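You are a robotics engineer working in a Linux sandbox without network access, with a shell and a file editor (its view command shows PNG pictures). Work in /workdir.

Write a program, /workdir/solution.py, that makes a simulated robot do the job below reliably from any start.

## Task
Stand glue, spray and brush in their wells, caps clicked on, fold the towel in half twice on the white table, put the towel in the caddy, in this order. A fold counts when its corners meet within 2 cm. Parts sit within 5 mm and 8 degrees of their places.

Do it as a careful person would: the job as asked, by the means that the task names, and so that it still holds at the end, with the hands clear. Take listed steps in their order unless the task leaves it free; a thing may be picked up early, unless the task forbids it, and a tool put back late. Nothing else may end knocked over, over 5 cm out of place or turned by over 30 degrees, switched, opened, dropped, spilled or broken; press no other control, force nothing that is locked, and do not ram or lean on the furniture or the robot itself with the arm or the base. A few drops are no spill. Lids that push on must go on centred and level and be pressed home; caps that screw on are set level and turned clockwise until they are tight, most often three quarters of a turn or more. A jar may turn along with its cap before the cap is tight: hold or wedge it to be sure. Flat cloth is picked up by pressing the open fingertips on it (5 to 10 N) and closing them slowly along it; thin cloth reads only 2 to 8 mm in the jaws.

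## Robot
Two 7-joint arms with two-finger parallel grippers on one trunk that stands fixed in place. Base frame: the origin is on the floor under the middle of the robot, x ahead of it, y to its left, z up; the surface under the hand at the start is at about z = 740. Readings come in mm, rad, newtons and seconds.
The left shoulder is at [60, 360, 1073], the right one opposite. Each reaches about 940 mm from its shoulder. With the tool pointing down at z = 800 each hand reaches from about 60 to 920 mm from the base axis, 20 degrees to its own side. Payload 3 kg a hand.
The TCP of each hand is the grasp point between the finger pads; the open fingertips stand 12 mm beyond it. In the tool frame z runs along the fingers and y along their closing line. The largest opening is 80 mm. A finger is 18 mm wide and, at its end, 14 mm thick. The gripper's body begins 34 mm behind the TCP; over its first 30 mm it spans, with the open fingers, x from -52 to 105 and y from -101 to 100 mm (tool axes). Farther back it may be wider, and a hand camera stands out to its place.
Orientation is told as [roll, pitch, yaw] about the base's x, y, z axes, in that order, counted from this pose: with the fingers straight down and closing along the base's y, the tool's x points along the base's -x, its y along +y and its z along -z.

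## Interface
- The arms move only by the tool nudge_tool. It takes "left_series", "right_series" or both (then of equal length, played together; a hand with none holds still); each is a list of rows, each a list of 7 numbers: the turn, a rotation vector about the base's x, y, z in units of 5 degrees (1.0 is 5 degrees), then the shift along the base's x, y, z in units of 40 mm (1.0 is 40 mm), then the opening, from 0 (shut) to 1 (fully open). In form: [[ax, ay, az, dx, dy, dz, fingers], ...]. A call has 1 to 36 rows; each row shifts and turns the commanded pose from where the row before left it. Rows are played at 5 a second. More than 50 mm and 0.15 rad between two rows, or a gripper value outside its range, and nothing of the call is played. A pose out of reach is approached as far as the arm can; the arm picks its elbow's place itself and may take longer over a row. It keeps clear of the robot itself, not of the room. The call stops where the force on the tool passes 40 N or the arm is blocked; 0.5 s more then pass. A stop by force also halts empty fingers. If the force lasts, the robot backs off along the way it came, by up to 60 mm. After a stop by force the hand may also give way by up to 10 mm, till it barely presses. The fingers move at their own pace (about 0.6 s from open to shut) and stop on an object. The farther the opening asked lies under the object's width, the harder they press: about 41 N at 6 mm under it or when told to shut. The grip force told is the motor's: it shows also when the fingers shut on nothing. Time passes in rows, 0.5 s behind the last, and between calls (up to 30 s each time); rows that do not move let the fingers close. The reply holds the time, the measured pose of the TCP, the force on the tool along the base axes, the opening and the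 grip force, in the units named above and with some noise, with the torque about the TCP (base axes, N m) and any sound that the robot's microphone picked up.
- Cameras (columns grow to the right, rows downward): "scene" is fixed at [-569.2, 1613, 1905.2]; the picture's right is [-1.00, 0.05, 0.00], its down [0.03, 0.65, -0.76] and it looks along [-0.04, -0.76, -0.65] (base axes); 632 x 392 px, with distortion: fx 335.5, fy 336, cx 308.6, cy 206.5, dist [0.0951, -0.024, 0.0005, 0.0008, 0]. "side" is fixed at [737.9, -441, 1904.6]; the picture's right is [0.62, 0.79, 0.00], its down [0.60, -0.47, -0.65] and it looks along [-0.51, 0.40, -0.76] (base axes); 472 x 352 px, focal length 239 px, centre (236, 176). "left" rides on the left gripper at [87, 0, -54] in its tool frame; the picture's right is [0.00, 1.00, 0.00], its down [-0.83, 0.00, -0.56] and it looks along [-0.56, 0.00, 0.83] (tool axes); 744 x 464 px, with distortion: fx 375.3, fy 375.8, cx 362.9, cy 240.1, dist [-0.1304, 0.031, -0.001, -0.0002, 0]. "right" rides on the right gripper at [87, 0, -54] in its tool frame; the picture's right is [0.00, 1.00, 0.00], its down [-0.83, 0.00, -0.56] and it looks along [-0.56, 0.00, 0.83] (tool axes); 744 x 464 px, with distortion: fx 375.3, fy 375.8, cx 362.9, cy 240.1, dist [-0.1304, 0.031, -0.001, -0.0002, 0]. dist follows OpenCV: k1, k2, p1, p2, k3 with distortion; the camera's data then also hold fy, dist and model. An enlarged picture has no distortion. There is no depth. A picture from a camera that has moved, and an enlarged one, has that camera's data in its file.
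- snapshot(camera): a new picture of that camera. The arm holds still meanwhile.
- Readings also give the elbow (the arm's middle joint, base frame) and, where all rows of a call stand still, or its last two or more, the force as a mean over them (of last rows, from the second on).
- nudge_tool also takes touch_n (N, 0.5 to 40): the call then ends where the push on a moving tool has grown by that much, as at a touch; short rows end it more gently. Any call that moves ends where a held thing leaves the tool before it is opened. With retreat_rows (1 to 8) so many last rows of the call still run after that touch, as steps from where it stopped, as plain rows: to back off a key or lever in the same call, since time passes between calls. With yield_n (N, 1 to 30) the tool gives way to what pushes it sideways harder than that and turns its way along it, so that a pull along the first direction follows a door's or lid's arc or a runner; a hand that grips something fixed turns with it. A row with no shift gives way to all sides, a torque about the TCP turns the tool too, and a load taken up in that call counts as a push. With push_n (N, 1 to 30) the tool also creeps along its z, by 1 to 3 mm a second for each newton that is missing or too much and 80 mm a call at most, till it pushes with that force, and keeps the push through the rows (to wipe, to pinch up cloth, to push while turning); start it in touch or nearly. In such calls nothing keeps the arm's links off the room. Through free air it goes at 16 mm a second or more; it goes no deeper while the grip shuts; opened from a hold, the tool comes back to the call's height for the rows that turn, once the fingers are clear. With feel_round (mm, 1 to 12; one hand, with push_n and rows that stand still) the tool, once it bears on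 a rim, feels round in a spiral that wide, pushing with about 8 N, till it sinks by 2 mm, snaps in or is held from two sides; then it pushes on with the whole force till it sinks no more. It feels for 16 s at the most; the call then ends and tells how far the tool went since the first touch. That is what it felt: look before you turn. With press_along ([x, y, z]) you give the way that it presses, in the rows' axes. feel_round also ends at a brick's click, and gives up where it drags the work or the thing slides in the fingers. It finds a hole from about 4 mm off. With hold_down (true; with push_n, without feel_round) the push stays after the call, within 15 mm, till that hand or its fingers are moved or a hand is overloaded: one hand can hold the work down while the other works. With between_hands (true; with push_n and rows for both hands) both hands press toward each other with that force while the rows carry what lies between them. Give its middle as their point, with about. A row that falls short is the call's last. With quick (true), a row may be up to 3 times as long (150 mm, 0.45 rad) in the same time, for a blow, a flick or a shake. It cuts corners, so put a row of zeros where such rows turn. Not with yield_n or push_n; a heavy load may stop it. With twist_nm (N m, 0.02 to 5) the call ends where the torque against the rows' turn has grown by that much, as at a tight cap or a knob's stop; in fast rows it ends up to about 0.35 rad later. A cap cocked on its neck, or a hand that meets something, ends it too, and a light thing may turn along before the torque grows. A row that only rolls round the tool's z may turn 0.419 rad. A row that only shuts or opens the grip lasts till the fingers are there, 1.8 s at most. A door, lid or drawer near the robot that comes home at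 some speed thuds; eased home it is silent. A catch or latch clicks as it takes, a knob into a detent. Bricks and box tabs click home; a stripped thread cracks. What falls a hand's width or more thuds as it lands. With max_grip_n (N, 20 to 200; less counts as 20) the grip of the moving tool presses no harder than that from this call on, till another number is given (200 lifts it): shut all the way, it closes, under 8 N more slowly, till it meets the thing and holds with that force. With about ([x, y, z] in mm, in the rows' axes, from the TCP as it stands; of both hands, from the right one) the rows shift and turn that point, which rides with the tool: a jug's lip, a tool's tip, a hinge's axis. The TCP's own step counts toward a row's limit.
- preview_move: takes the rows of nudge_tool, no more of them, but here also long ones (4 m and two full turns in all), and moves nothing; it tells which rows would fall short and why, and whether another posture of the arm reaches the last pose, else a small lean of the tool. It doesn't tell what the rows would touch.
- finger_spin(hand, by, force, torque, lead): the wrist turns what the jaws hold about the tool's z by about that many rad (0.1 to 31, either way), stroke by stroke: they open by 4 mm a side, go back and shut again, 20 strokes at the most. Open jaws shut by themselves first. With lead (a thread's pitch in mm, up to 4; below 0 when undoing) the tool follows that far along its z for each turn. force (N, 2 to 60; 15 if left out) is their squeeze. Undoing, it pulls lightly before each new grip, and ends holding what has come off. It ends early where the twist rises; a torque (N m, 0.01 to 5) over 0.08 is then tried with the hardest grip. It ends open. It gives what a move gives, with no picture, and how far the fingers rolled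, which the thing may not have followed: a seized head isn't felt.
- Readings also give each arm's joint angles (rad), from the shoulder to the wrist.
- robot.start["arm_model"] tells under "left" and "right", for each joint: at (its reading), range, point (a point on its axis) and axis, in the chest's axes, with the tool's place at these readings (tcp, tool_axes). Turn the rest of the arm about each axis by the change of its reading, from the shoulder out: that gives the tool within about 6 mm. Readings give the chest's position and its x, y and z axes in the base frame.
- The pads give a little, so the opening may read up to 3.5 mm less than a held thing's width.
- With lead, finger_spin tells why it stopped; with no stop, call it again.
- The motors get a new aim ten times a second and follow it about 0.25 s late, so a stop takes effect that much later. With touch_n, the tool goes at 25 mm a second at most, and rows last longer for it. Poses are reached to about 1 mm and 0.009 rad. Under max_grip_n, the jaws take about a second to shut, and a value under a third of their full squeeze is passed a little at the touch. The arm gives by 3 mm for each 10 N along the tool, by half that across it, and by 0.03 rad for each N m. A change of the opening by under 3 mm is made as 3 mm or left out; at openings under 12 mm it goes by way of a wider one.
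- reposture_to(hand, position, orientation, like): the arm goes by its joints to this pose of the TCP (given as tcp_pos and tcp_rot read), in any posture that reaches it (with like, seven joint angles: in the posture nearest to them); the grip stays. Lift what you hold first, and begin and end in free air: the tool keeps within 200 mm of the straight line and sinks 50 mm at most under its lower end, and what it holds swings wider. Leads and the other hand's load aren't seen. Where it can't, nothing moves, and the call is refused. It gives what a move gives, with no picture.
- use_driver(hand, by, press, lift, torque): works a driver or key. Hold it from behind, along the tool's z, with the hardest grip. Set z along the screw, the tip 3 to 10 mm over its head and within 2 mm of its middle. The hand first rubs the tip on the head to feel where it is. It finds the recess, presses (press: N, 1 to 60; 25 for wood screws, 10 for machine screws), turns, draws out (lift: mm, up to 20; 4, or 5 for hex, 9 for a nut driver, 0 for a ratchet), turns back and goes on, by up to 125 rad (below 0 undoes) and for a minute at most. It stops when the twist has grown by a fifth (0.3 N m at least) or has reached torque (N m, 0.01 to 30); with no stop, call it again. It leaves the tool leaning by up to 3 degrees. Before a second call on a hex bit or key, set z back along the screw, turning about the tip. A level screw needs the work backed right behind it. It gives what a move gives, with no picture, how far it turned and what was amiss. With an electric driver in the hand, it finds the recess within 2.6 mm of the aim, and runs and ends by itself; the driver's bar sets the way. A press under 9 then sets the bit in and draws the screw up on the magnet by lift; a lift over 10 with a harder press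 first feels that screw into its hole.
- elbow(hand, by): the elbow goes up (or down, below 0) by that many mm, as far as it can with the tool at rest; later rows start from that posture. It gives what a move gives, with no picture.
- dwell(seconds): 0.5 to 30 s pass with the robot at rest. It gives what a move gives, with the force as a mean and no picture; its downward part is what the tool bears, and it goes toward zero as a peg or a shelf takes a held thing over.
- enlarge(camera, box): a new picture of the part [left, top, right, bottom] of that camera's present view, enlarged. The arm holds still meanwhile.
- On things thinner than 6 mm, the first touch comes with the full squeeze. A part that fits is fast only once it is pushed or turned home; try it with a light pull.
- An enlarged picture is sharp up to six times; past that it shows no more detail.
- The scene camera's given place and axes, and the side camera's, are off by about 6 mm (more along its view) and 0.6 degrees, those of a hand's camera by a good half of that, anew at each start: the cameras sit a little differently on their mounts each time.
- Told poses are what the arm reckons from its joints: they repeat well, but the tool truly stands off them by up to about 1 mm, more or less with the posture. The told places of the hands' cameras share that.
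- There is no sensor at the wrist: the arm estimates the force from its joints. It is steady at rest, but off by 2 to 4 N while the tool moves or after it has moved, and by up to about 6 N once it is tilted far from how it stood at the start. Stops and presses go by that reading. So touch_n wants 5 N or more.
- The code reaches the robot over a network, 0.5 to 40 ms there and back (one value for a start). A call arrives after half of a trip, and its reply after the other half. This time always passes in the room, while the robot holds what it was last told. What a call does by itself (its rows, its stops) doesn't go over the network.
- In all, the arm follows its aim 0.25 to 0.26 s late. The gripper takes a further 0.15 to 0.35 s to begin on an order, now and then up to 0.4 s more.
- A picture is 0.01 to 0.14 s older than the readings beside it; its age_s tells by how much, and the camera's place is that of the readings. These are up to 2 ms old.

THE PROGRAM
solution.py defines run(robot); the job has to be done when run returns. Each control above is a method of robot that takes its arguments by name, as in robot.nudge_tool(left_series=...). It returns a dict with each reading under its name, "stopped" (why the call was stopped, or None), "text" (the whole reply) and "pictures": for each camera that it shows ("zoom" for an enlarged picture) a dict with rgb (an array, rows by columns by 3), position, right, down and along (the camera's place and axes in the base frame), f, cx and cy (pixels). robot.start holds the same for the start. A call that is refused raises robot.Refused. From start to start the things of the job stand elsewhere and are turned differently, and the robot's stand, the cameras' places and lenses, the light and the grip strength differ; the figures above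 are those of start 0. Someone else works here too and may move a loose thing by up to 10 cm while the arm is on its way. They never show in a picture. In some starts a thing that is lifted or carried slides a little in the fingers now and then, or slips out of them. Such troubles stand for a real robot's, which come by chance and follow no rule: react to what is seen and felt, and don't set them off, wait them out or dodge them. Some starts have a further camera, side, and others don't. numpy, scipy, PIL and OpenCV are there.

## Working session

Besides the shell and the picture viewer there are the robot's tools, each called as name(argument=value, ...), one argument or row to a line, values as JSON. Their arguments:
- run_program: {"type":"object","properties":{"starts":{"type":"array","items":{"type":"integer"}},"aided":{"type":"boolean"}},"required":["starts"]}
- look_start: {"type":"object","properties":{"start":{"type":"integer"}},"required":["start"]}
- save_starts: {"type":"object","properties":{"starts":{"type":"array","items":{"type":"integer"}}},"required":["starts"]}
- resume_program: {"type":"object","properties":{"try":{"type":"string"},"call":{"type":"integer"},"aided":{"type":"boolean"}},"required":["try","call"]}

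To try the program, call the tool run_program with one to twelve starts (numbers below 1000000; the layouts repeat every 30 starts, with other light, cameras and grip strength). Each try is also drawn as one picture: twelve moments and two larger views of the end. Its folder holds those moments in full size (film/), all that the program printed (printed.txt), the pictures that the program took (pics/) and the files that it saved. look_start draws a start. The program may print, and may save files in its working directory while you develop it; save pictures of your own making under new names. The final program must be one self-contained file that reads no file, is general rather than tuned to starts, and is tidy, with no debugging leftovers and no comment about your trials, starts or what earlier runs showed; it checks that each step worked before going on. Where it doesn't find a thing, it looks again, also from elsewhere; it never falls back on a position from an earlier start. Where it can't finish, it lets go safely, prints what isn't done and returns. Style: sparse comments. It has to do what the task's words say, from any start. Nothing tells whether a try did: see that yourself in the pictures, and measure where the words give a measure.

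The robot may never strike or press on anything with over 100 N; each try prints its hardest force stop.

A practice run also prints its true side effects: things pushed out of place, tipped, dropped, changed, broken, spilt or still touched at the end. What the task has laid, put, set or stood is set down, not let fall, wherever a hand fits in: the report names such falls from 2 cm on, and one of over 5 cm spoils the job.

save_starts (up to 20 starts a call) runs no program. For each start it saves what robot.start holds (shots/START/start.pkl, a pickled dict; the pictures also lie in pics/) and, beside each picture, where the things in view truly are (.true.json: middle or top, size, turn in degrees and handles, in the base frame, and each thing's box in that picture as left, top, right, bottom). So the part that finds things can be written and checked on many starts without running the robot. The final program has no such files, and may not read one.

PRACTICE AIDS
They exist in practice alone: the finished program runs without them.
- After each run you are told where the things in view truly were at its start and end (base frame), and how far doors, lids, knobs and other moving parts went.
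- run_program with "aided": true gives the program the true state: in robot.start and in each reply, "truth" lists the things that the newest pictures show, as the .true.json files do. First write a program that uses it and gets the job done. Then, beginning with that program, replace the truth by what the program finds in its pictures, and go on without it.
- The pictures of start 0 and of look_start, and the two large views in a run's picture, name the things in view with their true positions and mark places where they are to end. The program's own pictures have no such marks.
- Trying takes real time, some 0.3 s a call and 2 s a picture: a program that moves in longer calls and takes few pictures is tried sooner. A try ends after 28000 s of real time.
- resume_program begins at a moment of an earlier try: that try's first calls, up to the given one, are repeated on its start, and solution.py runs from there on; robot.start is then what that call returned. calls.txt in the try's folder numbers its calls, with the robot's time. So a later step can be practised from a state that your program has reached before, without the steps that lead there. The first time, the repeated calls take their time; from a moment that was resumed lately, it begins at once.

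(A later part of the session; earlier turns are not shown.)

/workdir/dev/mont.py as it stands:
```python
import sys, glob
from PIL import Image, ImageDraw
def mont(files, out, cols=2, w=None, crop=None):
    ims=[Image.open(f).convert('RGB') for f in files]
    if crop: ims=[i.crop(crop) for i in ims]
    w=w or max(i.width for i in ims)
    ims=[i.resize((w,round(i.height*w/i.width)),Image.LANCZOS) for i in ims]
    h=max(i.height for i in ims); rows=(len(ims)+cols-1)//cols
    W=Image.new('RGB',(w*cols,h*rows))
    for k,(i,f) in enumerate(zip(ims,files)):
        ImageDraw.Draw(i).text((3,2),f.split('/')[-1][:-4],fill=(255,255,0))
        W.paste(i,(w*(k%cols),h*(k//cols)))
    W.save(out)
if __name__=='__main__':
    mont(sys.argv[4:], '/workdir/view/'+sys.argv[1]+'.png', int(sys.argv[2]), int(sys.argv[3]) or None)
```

View /workdir/start0/pics/000_scene.png

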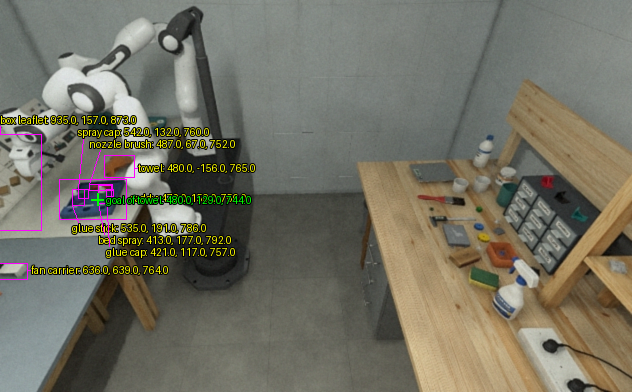

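```bash
cd /workdir; cat dev/e8.py; ls runs | tail -40; ls shots | head -40; python3 - <<'E'
import json,glob
d=json.load(open(sorted(glob.glob('shots/0/pics/*right.true.json'))[0]))
for t in (d if isinstance(d,list) else d.get('things',d)):
    if t['name'] in('towel',) or 'goal' in t['name']: print(t)
E
```

```text
EYE = vec(87, 0, -54)
K=[0]
class Shape:
    def __init__(s, v, note=''):
        ch = Chart((200, -760), (900, 120), 1.0)
        o = v.sample(orangeness(balanced(v.rgb)), ch.points(742), -1)
        m = ndimage.binary_fill_holes(blobs(o > 0, 3000)[0])
        ol = outline(m)
        s.c = ch.place(ol); s.area = m.sum() / 9e4; s.mid = ch.place(np.argwhere(m).mean(0)[::-1])[0]
        ap = cv2.approxPolyDP(ol, 6, True).reshape(-1, 2)
        s.poly = ch.place(ap)
        P = s.poly
        sg = np.sign(np.sum(P[:, 0] * np.roll(P[:, 1], -1) - P[:, 1] * np.roll(P[:, 0], -1)))
        if sg < 0: s.poly = P = P[::-1]
        n = len(P)
        s.ang = np.array([(heading(P[k - 1] - P[k]) - heading(P[(k + 1) % n] - P[k])) % 360 for k in range(n)])
        im = v.sample(v.rgb, ch.points(742)).copy()
        for p, a in zip(P, s.ang):
            i = ch.index(p); cv2.circle(im, (int(i[1]), int(i[0])), 3, (0, 255, 0), 2); cv2.putText(im, '%d' % a, (int(i[1]) - 40, int(i[0]) + 15), 0, 0.6, (0, 120, 0), 2)
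        t = LAST.get('towel')
        if t:
            log('   own', np.array(t['own_corners']).astype(int).tolist(), t['lies_open'], t['top_z'])
            for k, q in enumerate(t['own_corners']):
                i = ch.index(q); cv2.circle(im, (int(i[1]), int(i[0])), 4, (0, 0, 255), 2); cv2.putText(im, '%d:%d' % (k, q[2] - 740), (int(i[1]) + 5, int(i[0])), 0, 0.6, (0, 0, 255), 2)
        s.im, s.ch, s.k = im, ch, K[0]; K[0] += 1
        s.save(note)
    def save(s, note, pts=()):
        im = s.im.copy()
        for p in pts:
            i = s.ch.index(p); cv2.circle(im, (int(i[1]), int(i[0])), 8, (255, 0, 255), 2)
        i = s.ch.index(s.mid)
        im = cv2.getRectSubPix(im, (480, 480), (float(i[1]), float(i[0])))
        cv2.putText(im, '%s %.2f' % (note, s.area), (150, 30), 0, 0.9, (255, 255, 0), 2)
        cv2.imwrite('top_%02d.png' % s.k, im[..., ::-1])
def look(g, p, note='', height=520):
    R = tool(0, 25)
    g.play([{'right': (at(p, TABLE + height) - R @ EYE, R, 80), 'left': (vec(420, 170, 1000), tool(-90, -10))}])
    return Shape(View(g.call('snapshot', camera='right')['pictures']['right']), note)
def pinch(g, grabs, jaw=30):
    g.play([{h: (at(p, max(860, min(1000, g.aim[h][0][2] - 150))), R, jaw) for h, (p, R) in grabs.items()}, {h: (at(p, 775),) for h, (p, R) in grabs.items()}, {**{h: (at(p, 758),) for h, (p, R) in grabs.items()}, 'speed': 60}])
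    g.play([{**{h: () for h in grabs}, 'rows': 3}], push_n=7)
    g.play([{h: (None, None, 0) for h in grabs}], push_n=7)
    for k in range(2):
        if all(g.read[h + '_grip_force'] > 15 for h in grabs): break
        g.play([{h: (g.aim[h][0] + vec(0, 0, 2), None, 0) for h in grabs}])
    g.play([{h: (g.aim[h][0] + vec(0, 0, 25), None, 0) for h in grabs}])
    return all(g.width(h) > 0.8 for h in grabs)
def letgo(g, hands):
    g.play([{h: (None, None, 30) for h in hands}])
    g.play([{h: (at(g.aim[h][0], 860),) for h in hands}])
def near(yaw, mid=0):
    return mid + wrap(yaw - mid, 180)
def lay1(g, h, length, x0, y):
    stop = g.play([{h: (vec(x0, y, 740 + length + 20), tool(0))}, {h: (vec(x0 + 60, y, 740 + length - 50),), 'speed': 180}, {h: (vec(x0 + length + 10, y, 790),), 'speed': 180},  {h: (vec(x0 + length + 30, y, 765),), 'speed': 100}])
    letgo(g, [h])
def pair(mid, u, d, z, tilt):
    return {'left': (at(mid + u[:2] * d / 2, z), tool(heading(u) - 180, tilt)), 'right': (at(mid - u[:2] * d / 2, z), tool(heading(u), tilt))}
def lay2(g, xe, y, length, tilt):
    a, b = g.aim['left'][0][:2], g.aim['right'][0][:2]
    d = norm(a - b); u = unit(a - b); mid = (a + b) / 2
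    legs = []
    goal = vec(xe - length - 40, y)
    for f in np.linspace(0, 1, 5)[1:]:
        legs.append(pair(mid + f * (goal - mid), toward(heading(u) + f * wrap(90 - heading(u))), d, 785 + f * (length - 20), tilt))
    Y = toward(90)
    legs += [{**pair(vec(xe - length + 20, y), Y, d, 740 + length - 30, tilt), 'speed': 180}, {**pair(vec(xe - 30, y), Y, d, 785, tilt), 'speed': 180}, {**pair(vec(xe, y), Y, d, 760, tilt), 'speed': 100}]
    g.play(legs)
    letgo(g, HANDS)
def grab_edge(g, a, b, inward, tilt, along=14, deep=12):
    if a[1] < b[1]: a, b = b, a
    u = unit(a - b)
    pr = pair((a + b) / 2 + deep * inward, u, norm(a - b) - 2 * along, 0, tilt)
    return pinch(g, pr)
def square(s):
    rect = cv2.minAreaRect(s.c.astype(np.float32))
    box = cv2.boxPoints(rect).astype(float)
    cs = np.array([s.c[np.argmax(s.c @ unit(b - box.mean(0)))] for b in box])
    return box, cs, rect[1]
def run(robot):
    g = Rig(robot)
    g.call('snapshot', camera='scene'); g.call('snapshot', camera='side')
    tx, ty = LAST['white tableT']['top'][:2]
    cd = LAST['caddyT']; Rz = turn(UP, cd['yaw'])
    ymin = min((vec(*cd['top']) + Rz @ vec(a, b, 0))[1] for a in (-110, 110) for b in (-110, 170))
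    x0 = tx - 395; y = min(ymin - 190, -170)
    tilt = -15 if int(cd['top'][0]) % 2 else 0
    log('zone', x0, y, 'tilt', tilt)
    xe = x0 + 325
    s = look(g, vec(x0 + 220, ty - 20))
    laid = False
    for it in range(7):
        box, cs, size = square(s)
        if s.area > 0.93 and max(np.linalg.norm(box - cs, axis=1)) < 22: break
        P, n = s.poly, len(s.poly)
        best = None
        for k in range(n):
            a, b = P[k], P[(k + 1) % n]; l = norm(a - b)
            ra, rb = [math.exp(-((s.ang[j % n] - 90) / 18) ** 2) for j in (k, k + 1)]
            if l > 320 or l < 130 or max(s.ang[k], s.ang[(k + 1) % n]) > 170: continue
            score = max(ra, rb) * l / 300 + (ra * rb if l > 275 else 0)
            score *= 1 - 0.3 * abs(unit(a - b)[0])
            if max(a[0], b[0]) > x0 + 360: score *= 0.3
            if best is None or score > best[0]: best = (score, a, b)
        if laid and best and best[0] > 0.2:
            _, a, b = best
            s.save('two %.2f' % best[0], (a, b))
            u = unit(b - a)
            if grab_edge(g, a, b, vec(-u[1], u[0]), tilt):
                lay2(g, xe, y, 300, tilt)
            else:
                letgo(g, HANDS); log('MISS2')
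            s = look(g, vec(xe - 140, y))
        else:
            tip = s.c[np.argmax(np.linalg.norm(s.c - s.mid, axis=1))] if not laid else s.c[np.argmin(s.c[:, 0])]
            d = unit(s.c[np.linalg.norm(s.c - tip, axis=1) < 40].mean(0) - tip)
            s.save('one', (tip,))
            if pinch(g, {'right': (tip + 16 * d, tool(near(heading(d))))}):
                lay1(g, 'right', 400, x0, y - 20); laid = True
            else:
                letgo(g, ['right']); log('MISS1')
            s = look(g, vec(x0 + 230, y))
    else:
        return
    log('FLAT after', it)
    order = np.argsort(cs[:, 0]); nearc, farc = cs[order[:2]], cs[order[2:]]
    nearc = nearc[np.argsort(-nearc[:, 1])]; farc = farc[np.argsort(-farc[:, 1])]
    back = unit(nearc.mean(0) - farc.mean(0))
    s.save('fold1', farc)
    if not grab_edge(g, farc[0], farc[1], back, tilt): return letgo(g, HANDS)
    u = unit(nearc[0] - nearc[1]); d = norm(g.aim['left'][0] - g.aim['right'][0])
    m0, m1 = farc.mean(0) + 12 * back, nearc.mean(0) - 12 * back
    legs = [pair(m0 + (m1 - m0) * f, u, d, 758 + 95 * math.sin(math.pi * f) ** 0.8, tilt) for f in (0.15, 0.3, 0.5, 0.7, 0.85, 0.95, 0.9999)]
    g.play(legs, speed=150)
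    g.call('snapshot', camera='left')
    letgo(g, HANDS)
    s = look(g, nearc.mean(0) - 75 * back, height=400)
    box, cs, size = square(s)
    order = np.argsort(cs[:, 1]); rc, lc = cs[order[:2]].mean(0), cs[order[2:]].mean(0)
    d = unit(lc - rc)
    s.save('fold2', [rc])
    R = tool(heading(d) - 90)
    if not pinch(g, {'right': (rc + 12 * d, R)}, jaw=40): return letgo(g, ['right'])
    m0, m1 = rc + 12 * d, lc - 12 * d
    R = tool(heading(d) - 90)
    g.play([{'right': (at(m0 + (m1 - m0) * f, 762 + 95 * math.sin(math.pi * f) ** 0.8),)} for f in (0.15, 0.3, 0.5, 0.7, 0.85, 0.95, 0.9999)], speed=150)
    letgo(g, ['right'])
    s = look(g, lc - 75 * d, 'end', height=400)
011_start1
011_start12
011_start15
011_start2
011_start5
011_start7
011_start9
012_start0
013_start0
014_start0
015_start0
016_start0
017_start0
017_start1
017_start2
017_start4
017_start5
017_start9
018_start1
018_start10
018_start11
018_start12
018_start13
018_start14
018_start2
018_start3
018_start5
018_start6
018_start7
018_start8
019_start0
020_start0
021_start0
022_start0
023_start0
024_start0
025_start0
026_start0
027_start0
028_start0
0
1
10
11
12
13
14
15
16
17
18
19
2
20
21
22
23
24
25
26
27
28
29
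3
4
5
6
7
8
9
{'name': 'towel', 'centre': [480.0, -156.0, 765.0], 'corners': [[407.0, -207.0, 741.0], [498.0, -250.0, 758.0], [510.0, -47.0, 748.0], [465.0, -49.0, 741.0]], 'top_z': 810.0, 'own_corners': [[434.0, -187.0, 760.0], [498.0, -250.0, 758.0], [407.0, -207.0, 741.0], [508.0, -67.0, 741.0]], 'lies_open': 0.18, 'box': [281, -10, 496, 141]}
```

```bash
cd /workdir; ls runs/020_start0 runs/028_start0; cat runs/028_start0/printed.txt | tail -20; ls view
```

```text
runs/020_start0:
calls.txt
film
film.png
log.txt
pic_006_grip.png
pic_007_grip.png
pic_009_end.png
pic_010_end.png
pic_012_z.png
pic_014_open.png
pic_015_open.png
pic_017_z.png
pics
printed.txt
solution.py
top_00.png

runs/028_start0:
calls.txt
film
film.png
log.txt
pic_008_grip.png
pic_010_hang.png
pic_012_z.png
pic_013_side.png
pic_015_side.png
pic_017_side.png
pic_019_side.png
pic_022_side.png
pics
printed.txt
solution.py
top_00.png
a.png
all_left.png
all_right.png
fit0.pkl
```

```bash
cd /workdir; ls runs/011_start1 runs/011_start2 runs/011_start5; ls runs | head -40; python3 dev/mont.py a 6 300 $(for s in 1 2 5 9; do ls runs/011_start$s/top_*.png | head -6; done)
```

```text
runs/011_start1:
calls.txt
film
film.png
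log.txt
pics
printed.txt
solution.py
top_00.png
top_01.png
top_02.png
top_03.png
top_04.png
top_05.png
top_06.png
top_07.png

runs/011_start2:
calls.txt
film
film.png
log.txt
pics
printed.txt
solution.py
top_00.png
top_01.png
top_02.png
top_03.png
top_04.png
top_05.png
top_06.png
top_07.png

runs/011_start5:
calls.txt
film
film.png
log.txt
pics
printed.txt
solution.py
top_00.png
top_01.png
top_02.png
top_03.png
top_04.png
top_05.png
top_06.png
top_07.png
003_start0
004_start0
005_start0
006_start0
007_start0
008_start0
009_start1
009_start2
009_start6
009_start7
010_start7
011_start0
011_start1
011_start12
011_start15
011_start2
011_start5
011_start7
011_start9
012_start0
013_start0
014_start0
015_start0
016_start0
017_start0
017_start1
017_start2
017_start4
017_start5
017_start9
018_start1
018_start10
018_start11
018_start12
018_start13
018_start14
018_start2
018_start3
018_start5
018_start6
```

View /workdir/view/a.png

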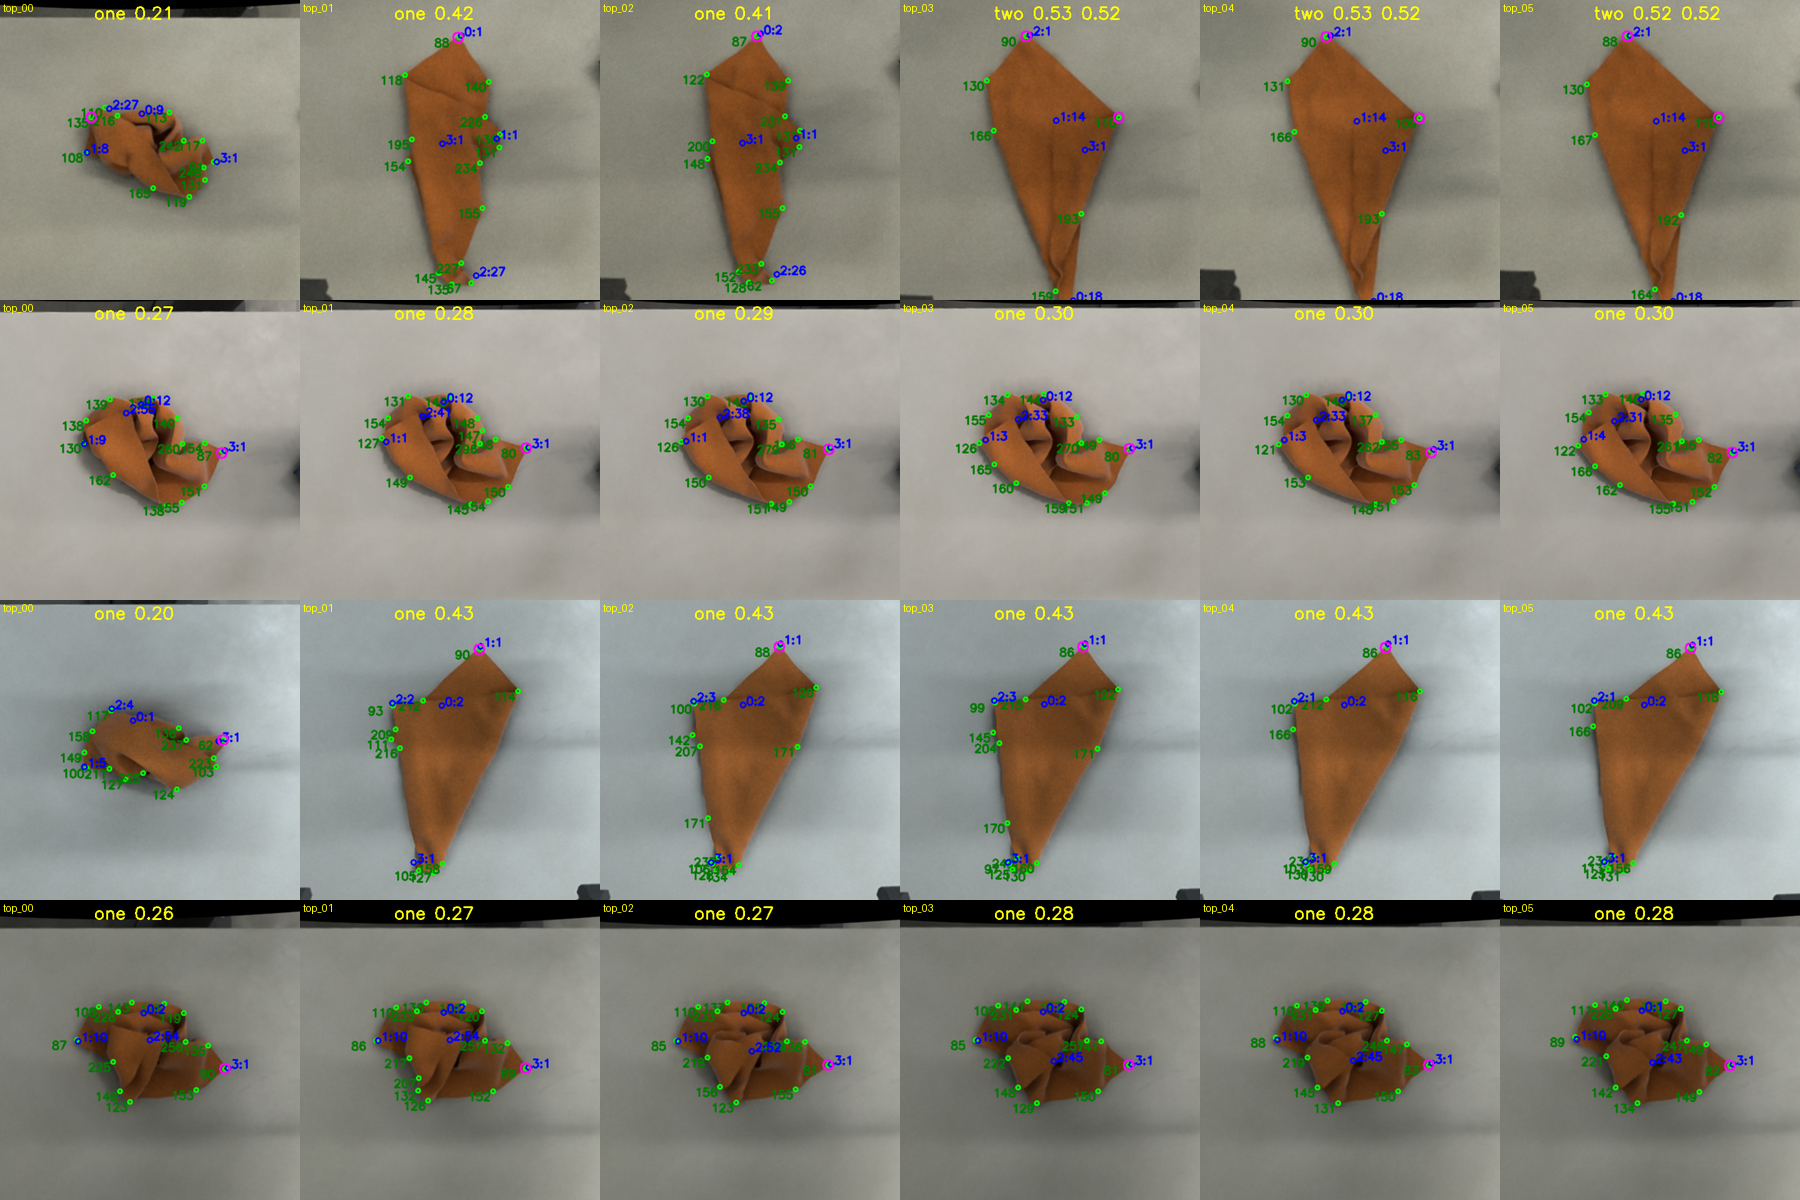

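```bash
cd /workdir; cat > dev/layout.py <<'E'
import json,glob,numpy as np,cv2,math
def things(s):
    out={}
    for f in sorted(glob.glob(f'/workdir/shots/{s}/pics/*.true.json')):
        d=json.load(open(f))
        for t in (d if isinstance(d,list) else d.get('things',d)):
            out.setdefault((t['name'],tuple(t.get('top',t.get('centre',[0])))),t)
    return list(out.values())
if __name__=='__main__':
    for t in things(0): print({k:v for k,v in t.items() if k!='box'})
E
python3 dev/layout.py | cut -c1-260
```

```text
{'name': 'glue stick', 'centre': [535.0, 191.0, 786.0], 'size': [26.0, 26.0, 84.0], 'yaw': 7.0, 'tilt': 0, 'foot_top_z': [744.0, 828.0]}
{'name': 'bed spray', 'centre': [413.0, 177.0, 792.0], 'size': [33.0, 33.0, 96.0], 'yaw': 7.0, 'tilt': 0, 'foot_top_z': [744.0, 840.0]}
{'name': 'nozzle brush', 'centre': [487.0, 67.0, 752.0], 'size': [30.0, 16.0, 103.0], 'yaw': 97.0, 'tilt': 90, 'foot_top_z': [744.0, 760.0]}
{'name': 'glue cap', 'centre': [421.0, 117.0, 757.0], 'size': [26.0, 26.0, 27.0], 'yaw': 7.0, 'tilt': 0, 'foot_top_z': [744.0, 771.0]}
{'name': 'spray cap', 'centre': [542.0, 132.0, 760.0], 'size': [33.0, 33.0, 32.0], 'yaw': 7.0, 'tilt': 0, 'foot_top_z': [744.0, 776.0]}
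{'name': 'towel', 'centre': [480.0, -156.0, 765.0], 'corners': [[407.0, -207.0, 741.0], [498.0, -250.0, 758.0], [510.0, -47.0, 748.0], [465.0, -49.0, 741.0]], 'top_z': 810.0, 'own_corners': [[434.0, -187.0, 760.0], [498.0, -250.0, 758.0], [407.0, -207.0, 741.0
{'name': 'white table', 'top': [646.0, -183.0, 740.0], 'size': [1213.0, 790.0], 'yaw': -90.0}
{'name': 'caddy', 'top': [480.0, 129.0, 744.0], 'size': [208.0, 208.0], 'yaw': 7.0}
{'name': 'caddy', 'centre': [476.0, 159.0, 756.0], 'size': [220.0, 280.0, 32.0], 'yaw': 7.0, 'tilt': 0, 'foot_top_z': [740.0, 772.0]}
{'name': 'box leaflet', 'centre': [935.0, 157.0, 873.0], 'size': [420.0, 193.0, 265.0], 'yaw': -90.0, 'tilt': 0, 'foot_top_z': [740.0, 1005.0]}
{'name': 'fan carrier', 'centre': [636.0, 639.0, 764.0], 'size': [180.0, 44.0, 48.0], 'yaw': 0.0, 'tilt': 0, 'foot_top_z': [740.0, 788.0]}
```

```bash
cd /workdir; cat > dev/layout2.py <<'E'
exec(open('/workdir/dev/layout.py').read().split("if __name__")[0])
import pickle
ims=[]
for s in range(30):
    T=things(s); im=np.full((450,750,3),60,np.uint8)
    def px(p): return (int((750-p[1])/2),int((1100-p[0])/2))
    def rect(c,size,yaw,col,fill=-1):
        a=math.radians(yaw); R=np.array([[math.cos(a),-math.sin(a)],[math.sin(a),math.cos(a)]])
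        P=[np.array(c[:2])+R@(np.array(size[:2])*np.array(k)/2) for k in ((1,1),(1,-1),(-1,-1),(-1,1))]
        cv2.fillPoly(im,[np.array([px(p) for p in P])],col); return np.array(P)
    line=f'{s:2d} '
    for t in T:
        if t['name']=='white table': rect(t['top'],t['size'],t['yaw'],(230,230,230)); line+=f"edge {t['top'][0]-395:.0f} ty {t['top'][1]:.0f} "
    for t in T:
        n=t['name']
        if n=='white table' or (n=='caddy' and 'top' in t): continue
        if n=='towel':
            cv2.fillPoly(im,[np.array([px(p) for p in t['corners']])],(0,128,255)); line+=f" towel {t['centre'][:2]}"; continue
        if 'size' not in t or 'centre' not in t: line+=' ?'+n; continue
        if n in('glue stick','bed spray','nozzle brush','glue cap','spray cap'): continue
        P=rect(t['centre'],t['size'],t.get('yaw',0),(160,60,0) if n=='caddy' else (0,160,0))
        if n=='caddy':
            c=[u for u in T if u['name']=='caddy' and 'top' in u][0]
            line+=f" caddy {c['top'][:2]} yaw {c['yaw']:.0f} ymin {P[:,1].min():.0f}"
            cv2.circle(im,px(np.array(c['top'][:2])+143*np.array([-math.sin(math.radians(c['yaw'])),math.cos(math.radians(c['yaw']))])),8,(0,0,255),-1)
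        elif P[:,1].min()<300: line+=f" [{n} x{P[:,0].min():.0f}..{P[:,0].max():.0f} y{P[:,1].min():.0f}..{P[:,1].max():.0f} z{t['foot_top_z'][1]:.0f}]"
    cv2.circle(im,px((60,360)),387,(0,0,255),1); cv2.circle(im,px((60,-360)),387,(255,0,0),1); cv2.circle(im,px((60,-360)),150,(255,0,0),1)
    cv2.putText(im,str(s),(10,440),0,1.5,(0,255,255),3)
    ims.append(cv2.resize(im,(375,225),interpolation=cv2.INTER_AREA)); print(line)
cv2.imwrite('/workdir/view/a.png',np.vstack([np.hstack(ims[k:k+5]) for k in range(0,30,5)]))
E
python3 dev/layout2.py
```

```text
 0 edge 251 ty -183  towel [480.0, -156.0] caddy [480.0, 129.0] yaw 7 ymin 7 [box leaflet x838..1032 y-53..367 z1005]
 1 edge 251 ty -233  towel [453.0, -236.0] caddy [461.0, 220.0] yaw 127 ymin 30
 2 edge 251 ty -333  towel [454.0, -276.0] caddy [457.0, 165.0] yaw -133 ymin -32 [winder leaflet x838..1032 y-653..-233 z1005] [box leaflet x838..1032 y-203..217 z1005]
 3 edge 251 ty -233  towel [467.0, -154.0] caddy [424.0, 41.0] yaw 8 ymin -83
 4 edge 251 ty -333  towel [459.0, -289.0] caddy [397.0, 94.0] yaw -97 ymin -36
 5 edge 301 ty -183  towel [531.0, -126.0] caddy [539.0, 390.0] yaw 141 ymin 188
 6 edge 301 ty -283  towel [477.0, -239.0] caddy [548.0, 102.0] yaw 84 ymin -19
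 7 edge 251 ty -183  towel [466.0, -181.0] caddy [470.0, 284.0] yaw 165 ymin 91
 8 edge 351 ty -283  towel [586.0, -267.0] caddy [629.0, 24.0] yaw 1 ymin -88
 9 edge 251 ty -183  towel [431.0, -160.0] caddy [477.0, 267.0] yaw 85 ymin 148 [winder leaflet x838..1032 y-503..-83 z1005] [box leaflet x838..1032 y-53..367 z1005]
10 edge 251 ty -183  towel [415.0, -184.0] caddy [509.0, 303.0] yaw 174 ymin 122
11 edge 301 ty -133  towel [515.0, -121.0] caddy [468.0, 179.0] yaw -14 ymin 46 [winder leaflet x888..1082 y-453..-33 z1005]
12 edge 301 ty -283  towel [514.0, -253.0] caddy [471.0, 236.0] yaw -128 ymin 45 [box leaflet x888..1082 y-153..267 z1005] [winder leaflet x888..1082 y-603..-183 z1005]
13 edge 251 ty -134  towel [480.0, -170.0] caddy [389.0, 223.0] yaw -21 ymin 81
14 edge 251 ty -233  towel [466.0, -280.0] caddy [629.0, 150.0] yaw 69 ymin 8 [winder leaflet x838..1032 y-553..-133 z1005] [box leaflet x838..1032 y-103..317 z1005]
15 edge 251 ty -333  towel [471.0, -377.0] caddy [503.0, 101.0] yaw 13 ymin -31 [winder leaflet x838..1032 y-653..-233 z1005]
16 edge 251 ty -283  towel [436.0, -273.0] caddy [461.0, 104.0] yaw -14 ymin -29
17 edge 351 ty -283  towel [550.0, -275.0] caddy [637.0, 154.0] yaw 156 ymin -47
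18 edge 351 ty -333  towel [586.0, -317.0] caddy [609.0, 52.0] yaw 75 ymin -83
19 edge 251 ty -233  towel [439.0, -152.0] caddy [520.0, 318.0] yaw 163 ymin 123 [box leaflet x838..1032 y-103..317 z1005]
20 edge 251 ty -233  towel [458.0, -222.0] caddy [423.0, 280.0] yaw -176 ymin 103 [box leaflet x838..1032 y-103..317 z1005]
21 edge 251 ty -233  towel [437.0, -252.0] caddy [451.0, 188.0] yaw -127 ymin -2 [winder leaflet x838..1032 y-553..-133 z1005]
22 edge 251 ty -183  towel [452.0, -137.0] [winder leaflet x838..1032 y-503..-83 z1005] caddy [607.0, 249.0] yaw 84 ymin 128 [box leaflet x838..1032 y-53..367 z1005]
23 edge 251 ty -134  towel [434.0, -120.0] caddy [460.0, 327.0] yaw 163 ymin 132 [box leaflet x838..1032 y-3..417 z1005]
24 edge 251 ty -283  towel [457.0, -262.0] caddy [461.0, 90.0] yaw -20 ymin -51 [box leaflet x838..1032 y-153..267 z1005] [winder leaflet x838..1032 y-603..-183 z1005]
25 edge 251 ty -233  towel [466.0, -269.0] caddy [443.0, 211.0] yaw -99 ymin 75 [winder leaflet x838..1032 y-553..-133 z1005]
26 edge 351 ty -283  towel [566.0, -277.0] caddy [566.0, 139.0] yaw -96 ymin 12
27 edge 251 ty -333  towel [446.0, -291.0] caddy [630.0, 152.0] yaw 104 ymin 4
28 edge 301 ty -283  towel [518.0, -308.0] caddy [626.0, 251.0] yaw 137 ymin 52
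29 edge 251 ty -333  towel [450.0, -352.0] caddy [517.0, 195.0] yaw 155 ymin -5
```

View /workdir/view/a.png

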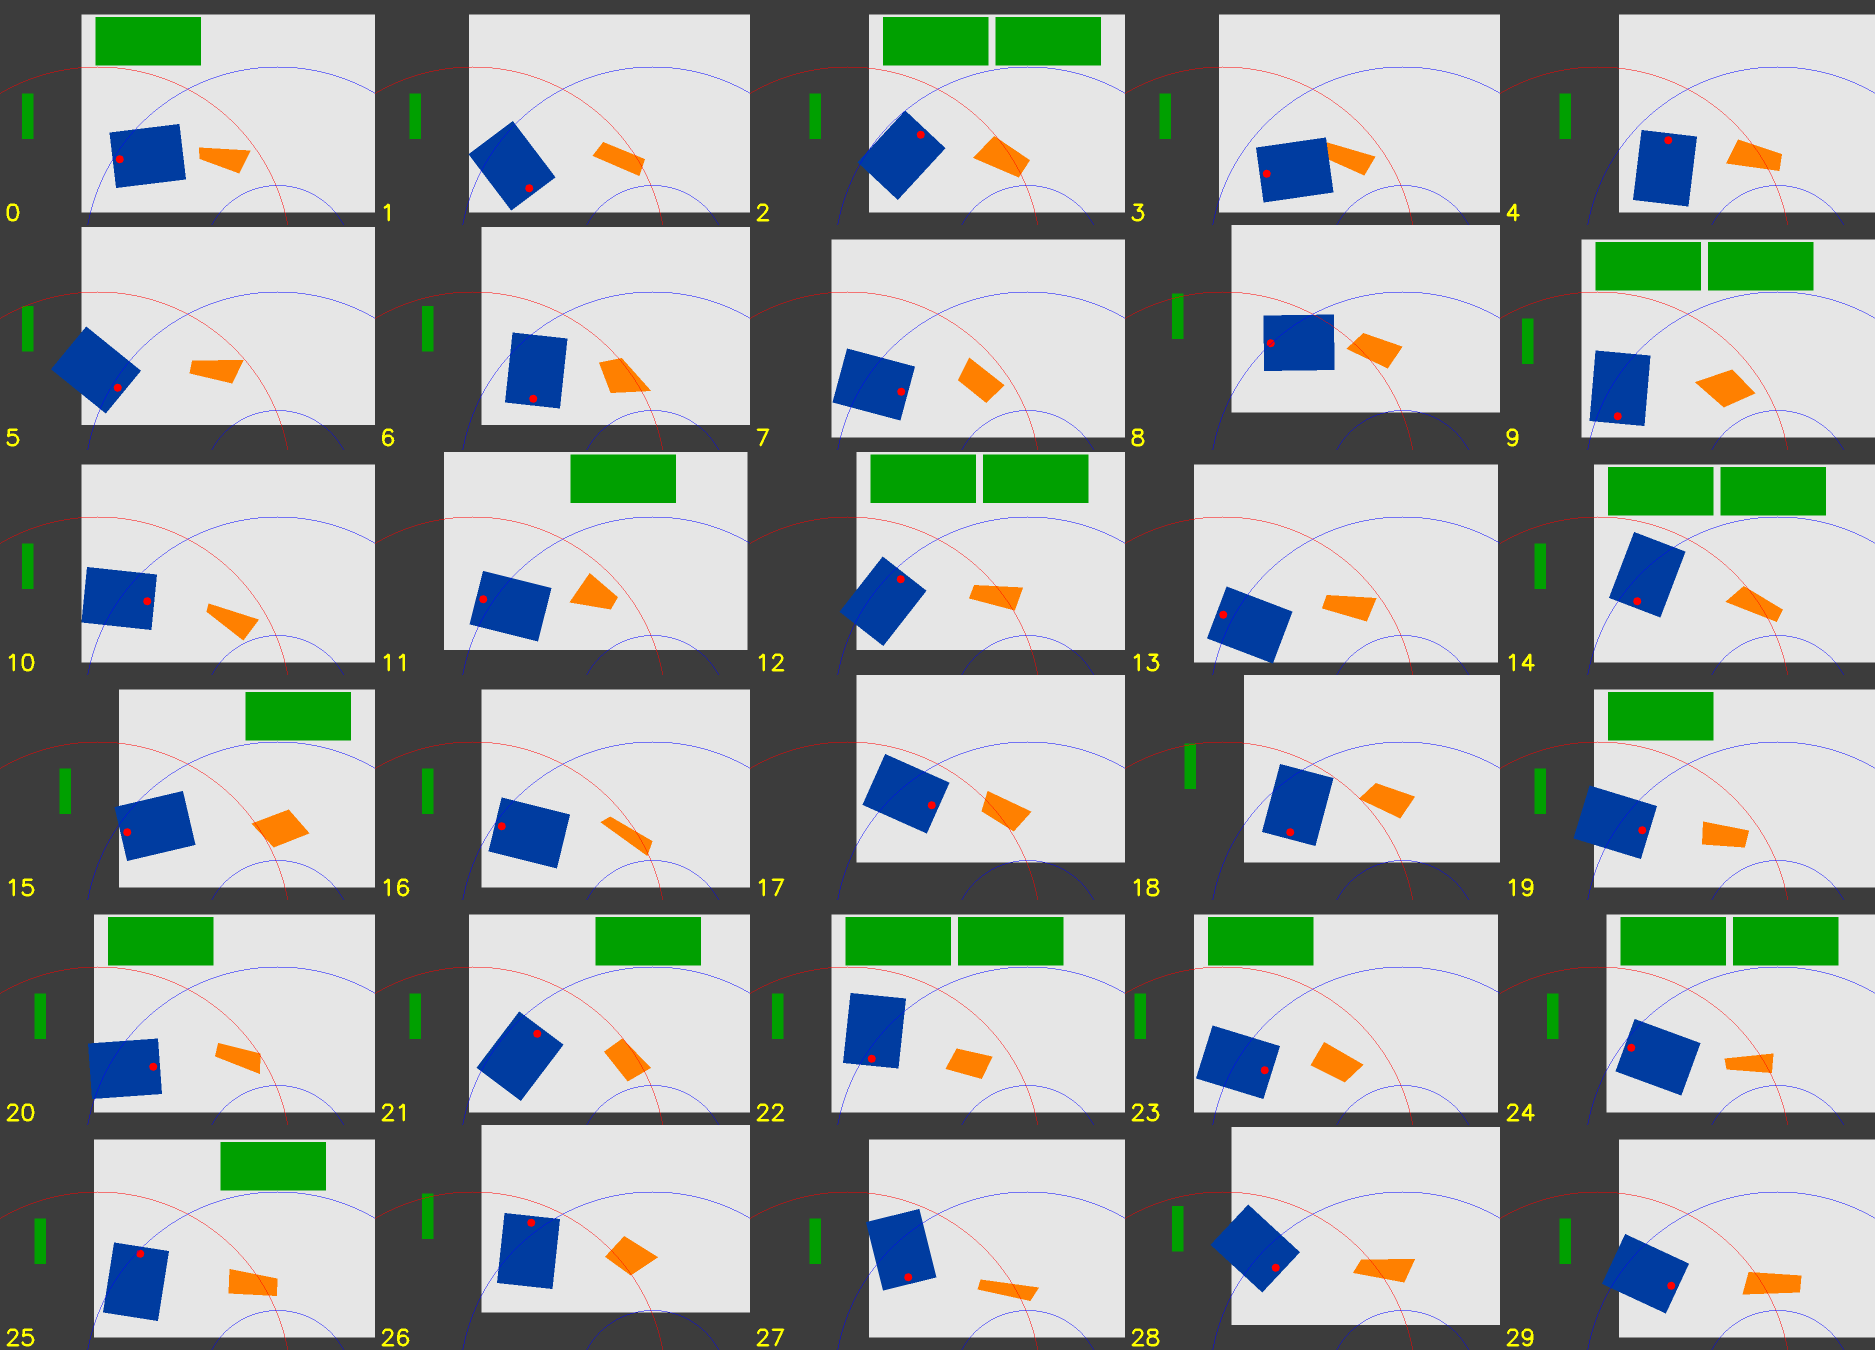

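```bash
cd /workdir; ls runs/026_start0 runs/027_start0; python3 dev/mont.py a 3 620 runs/026_start0/pic_*grip*.png runs/026_start0/pic_*end*.png runs/027_start0/pic_*grip*.png runs/027_start0/pic_*end*.png runs/026_start0/top_00.png
```

```text
runs/026_start0:
calls.txt
film
film.png
log.txt
pic_006_grip.png
pic_007_grip.png
pic_009_end.png
pic_010_end.png
pic_018_press.png
pic_020_turned.png
pics
printed.txt
solution.py
top_00.png
top_01.png

runs/027_start0:
calls.txt
film
film.png
log.txt
pic_006_grip.png
pic_009_pre.png
pic_013_grip.png
pic_015_mid.png
pic_016_mid.png
pic_018_end.png
pic_019_end.png
pic_021_z.png
pic_028_z.png
pics
printed.txt
solution.py
top_00.png
```

View /workdir/view/a.png

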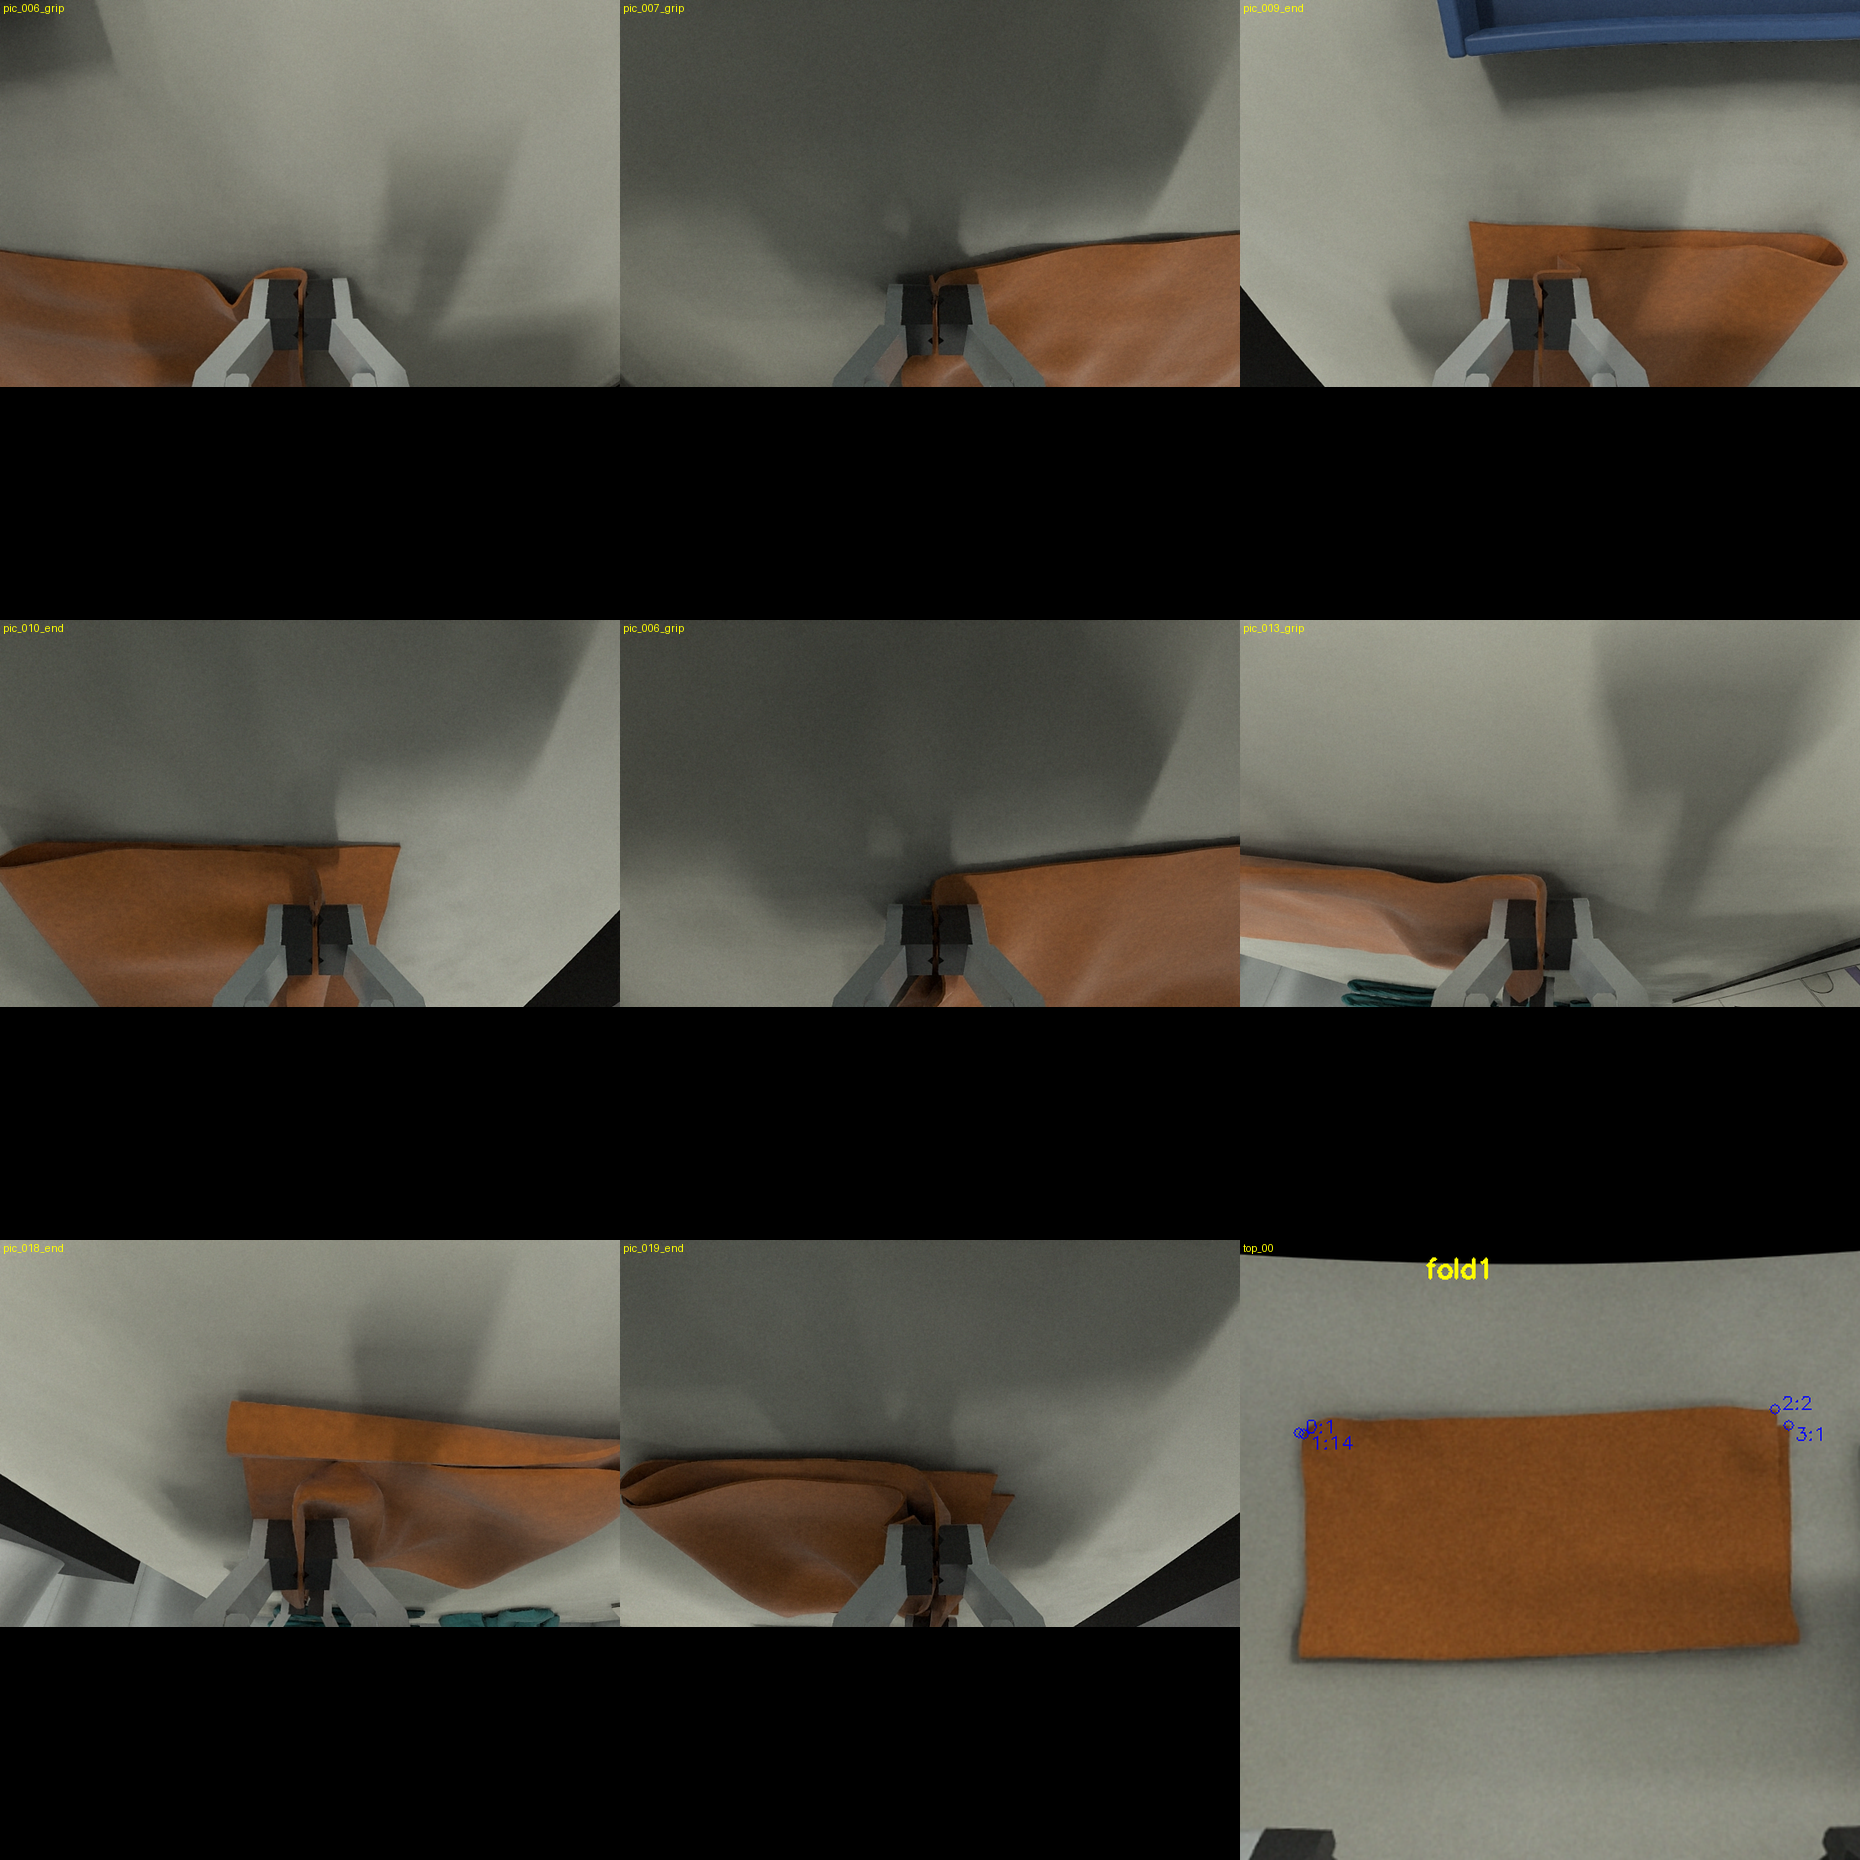

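```bash
cd /workdir; python3 dev/mont.py a 3 600 $(for s in 0 1 2 5 7 9 12 15; do ls runs/011_start$s/pics/*right.png | head -1; done) shots/8/pics/000_right.png
```

```text
(no output)
```

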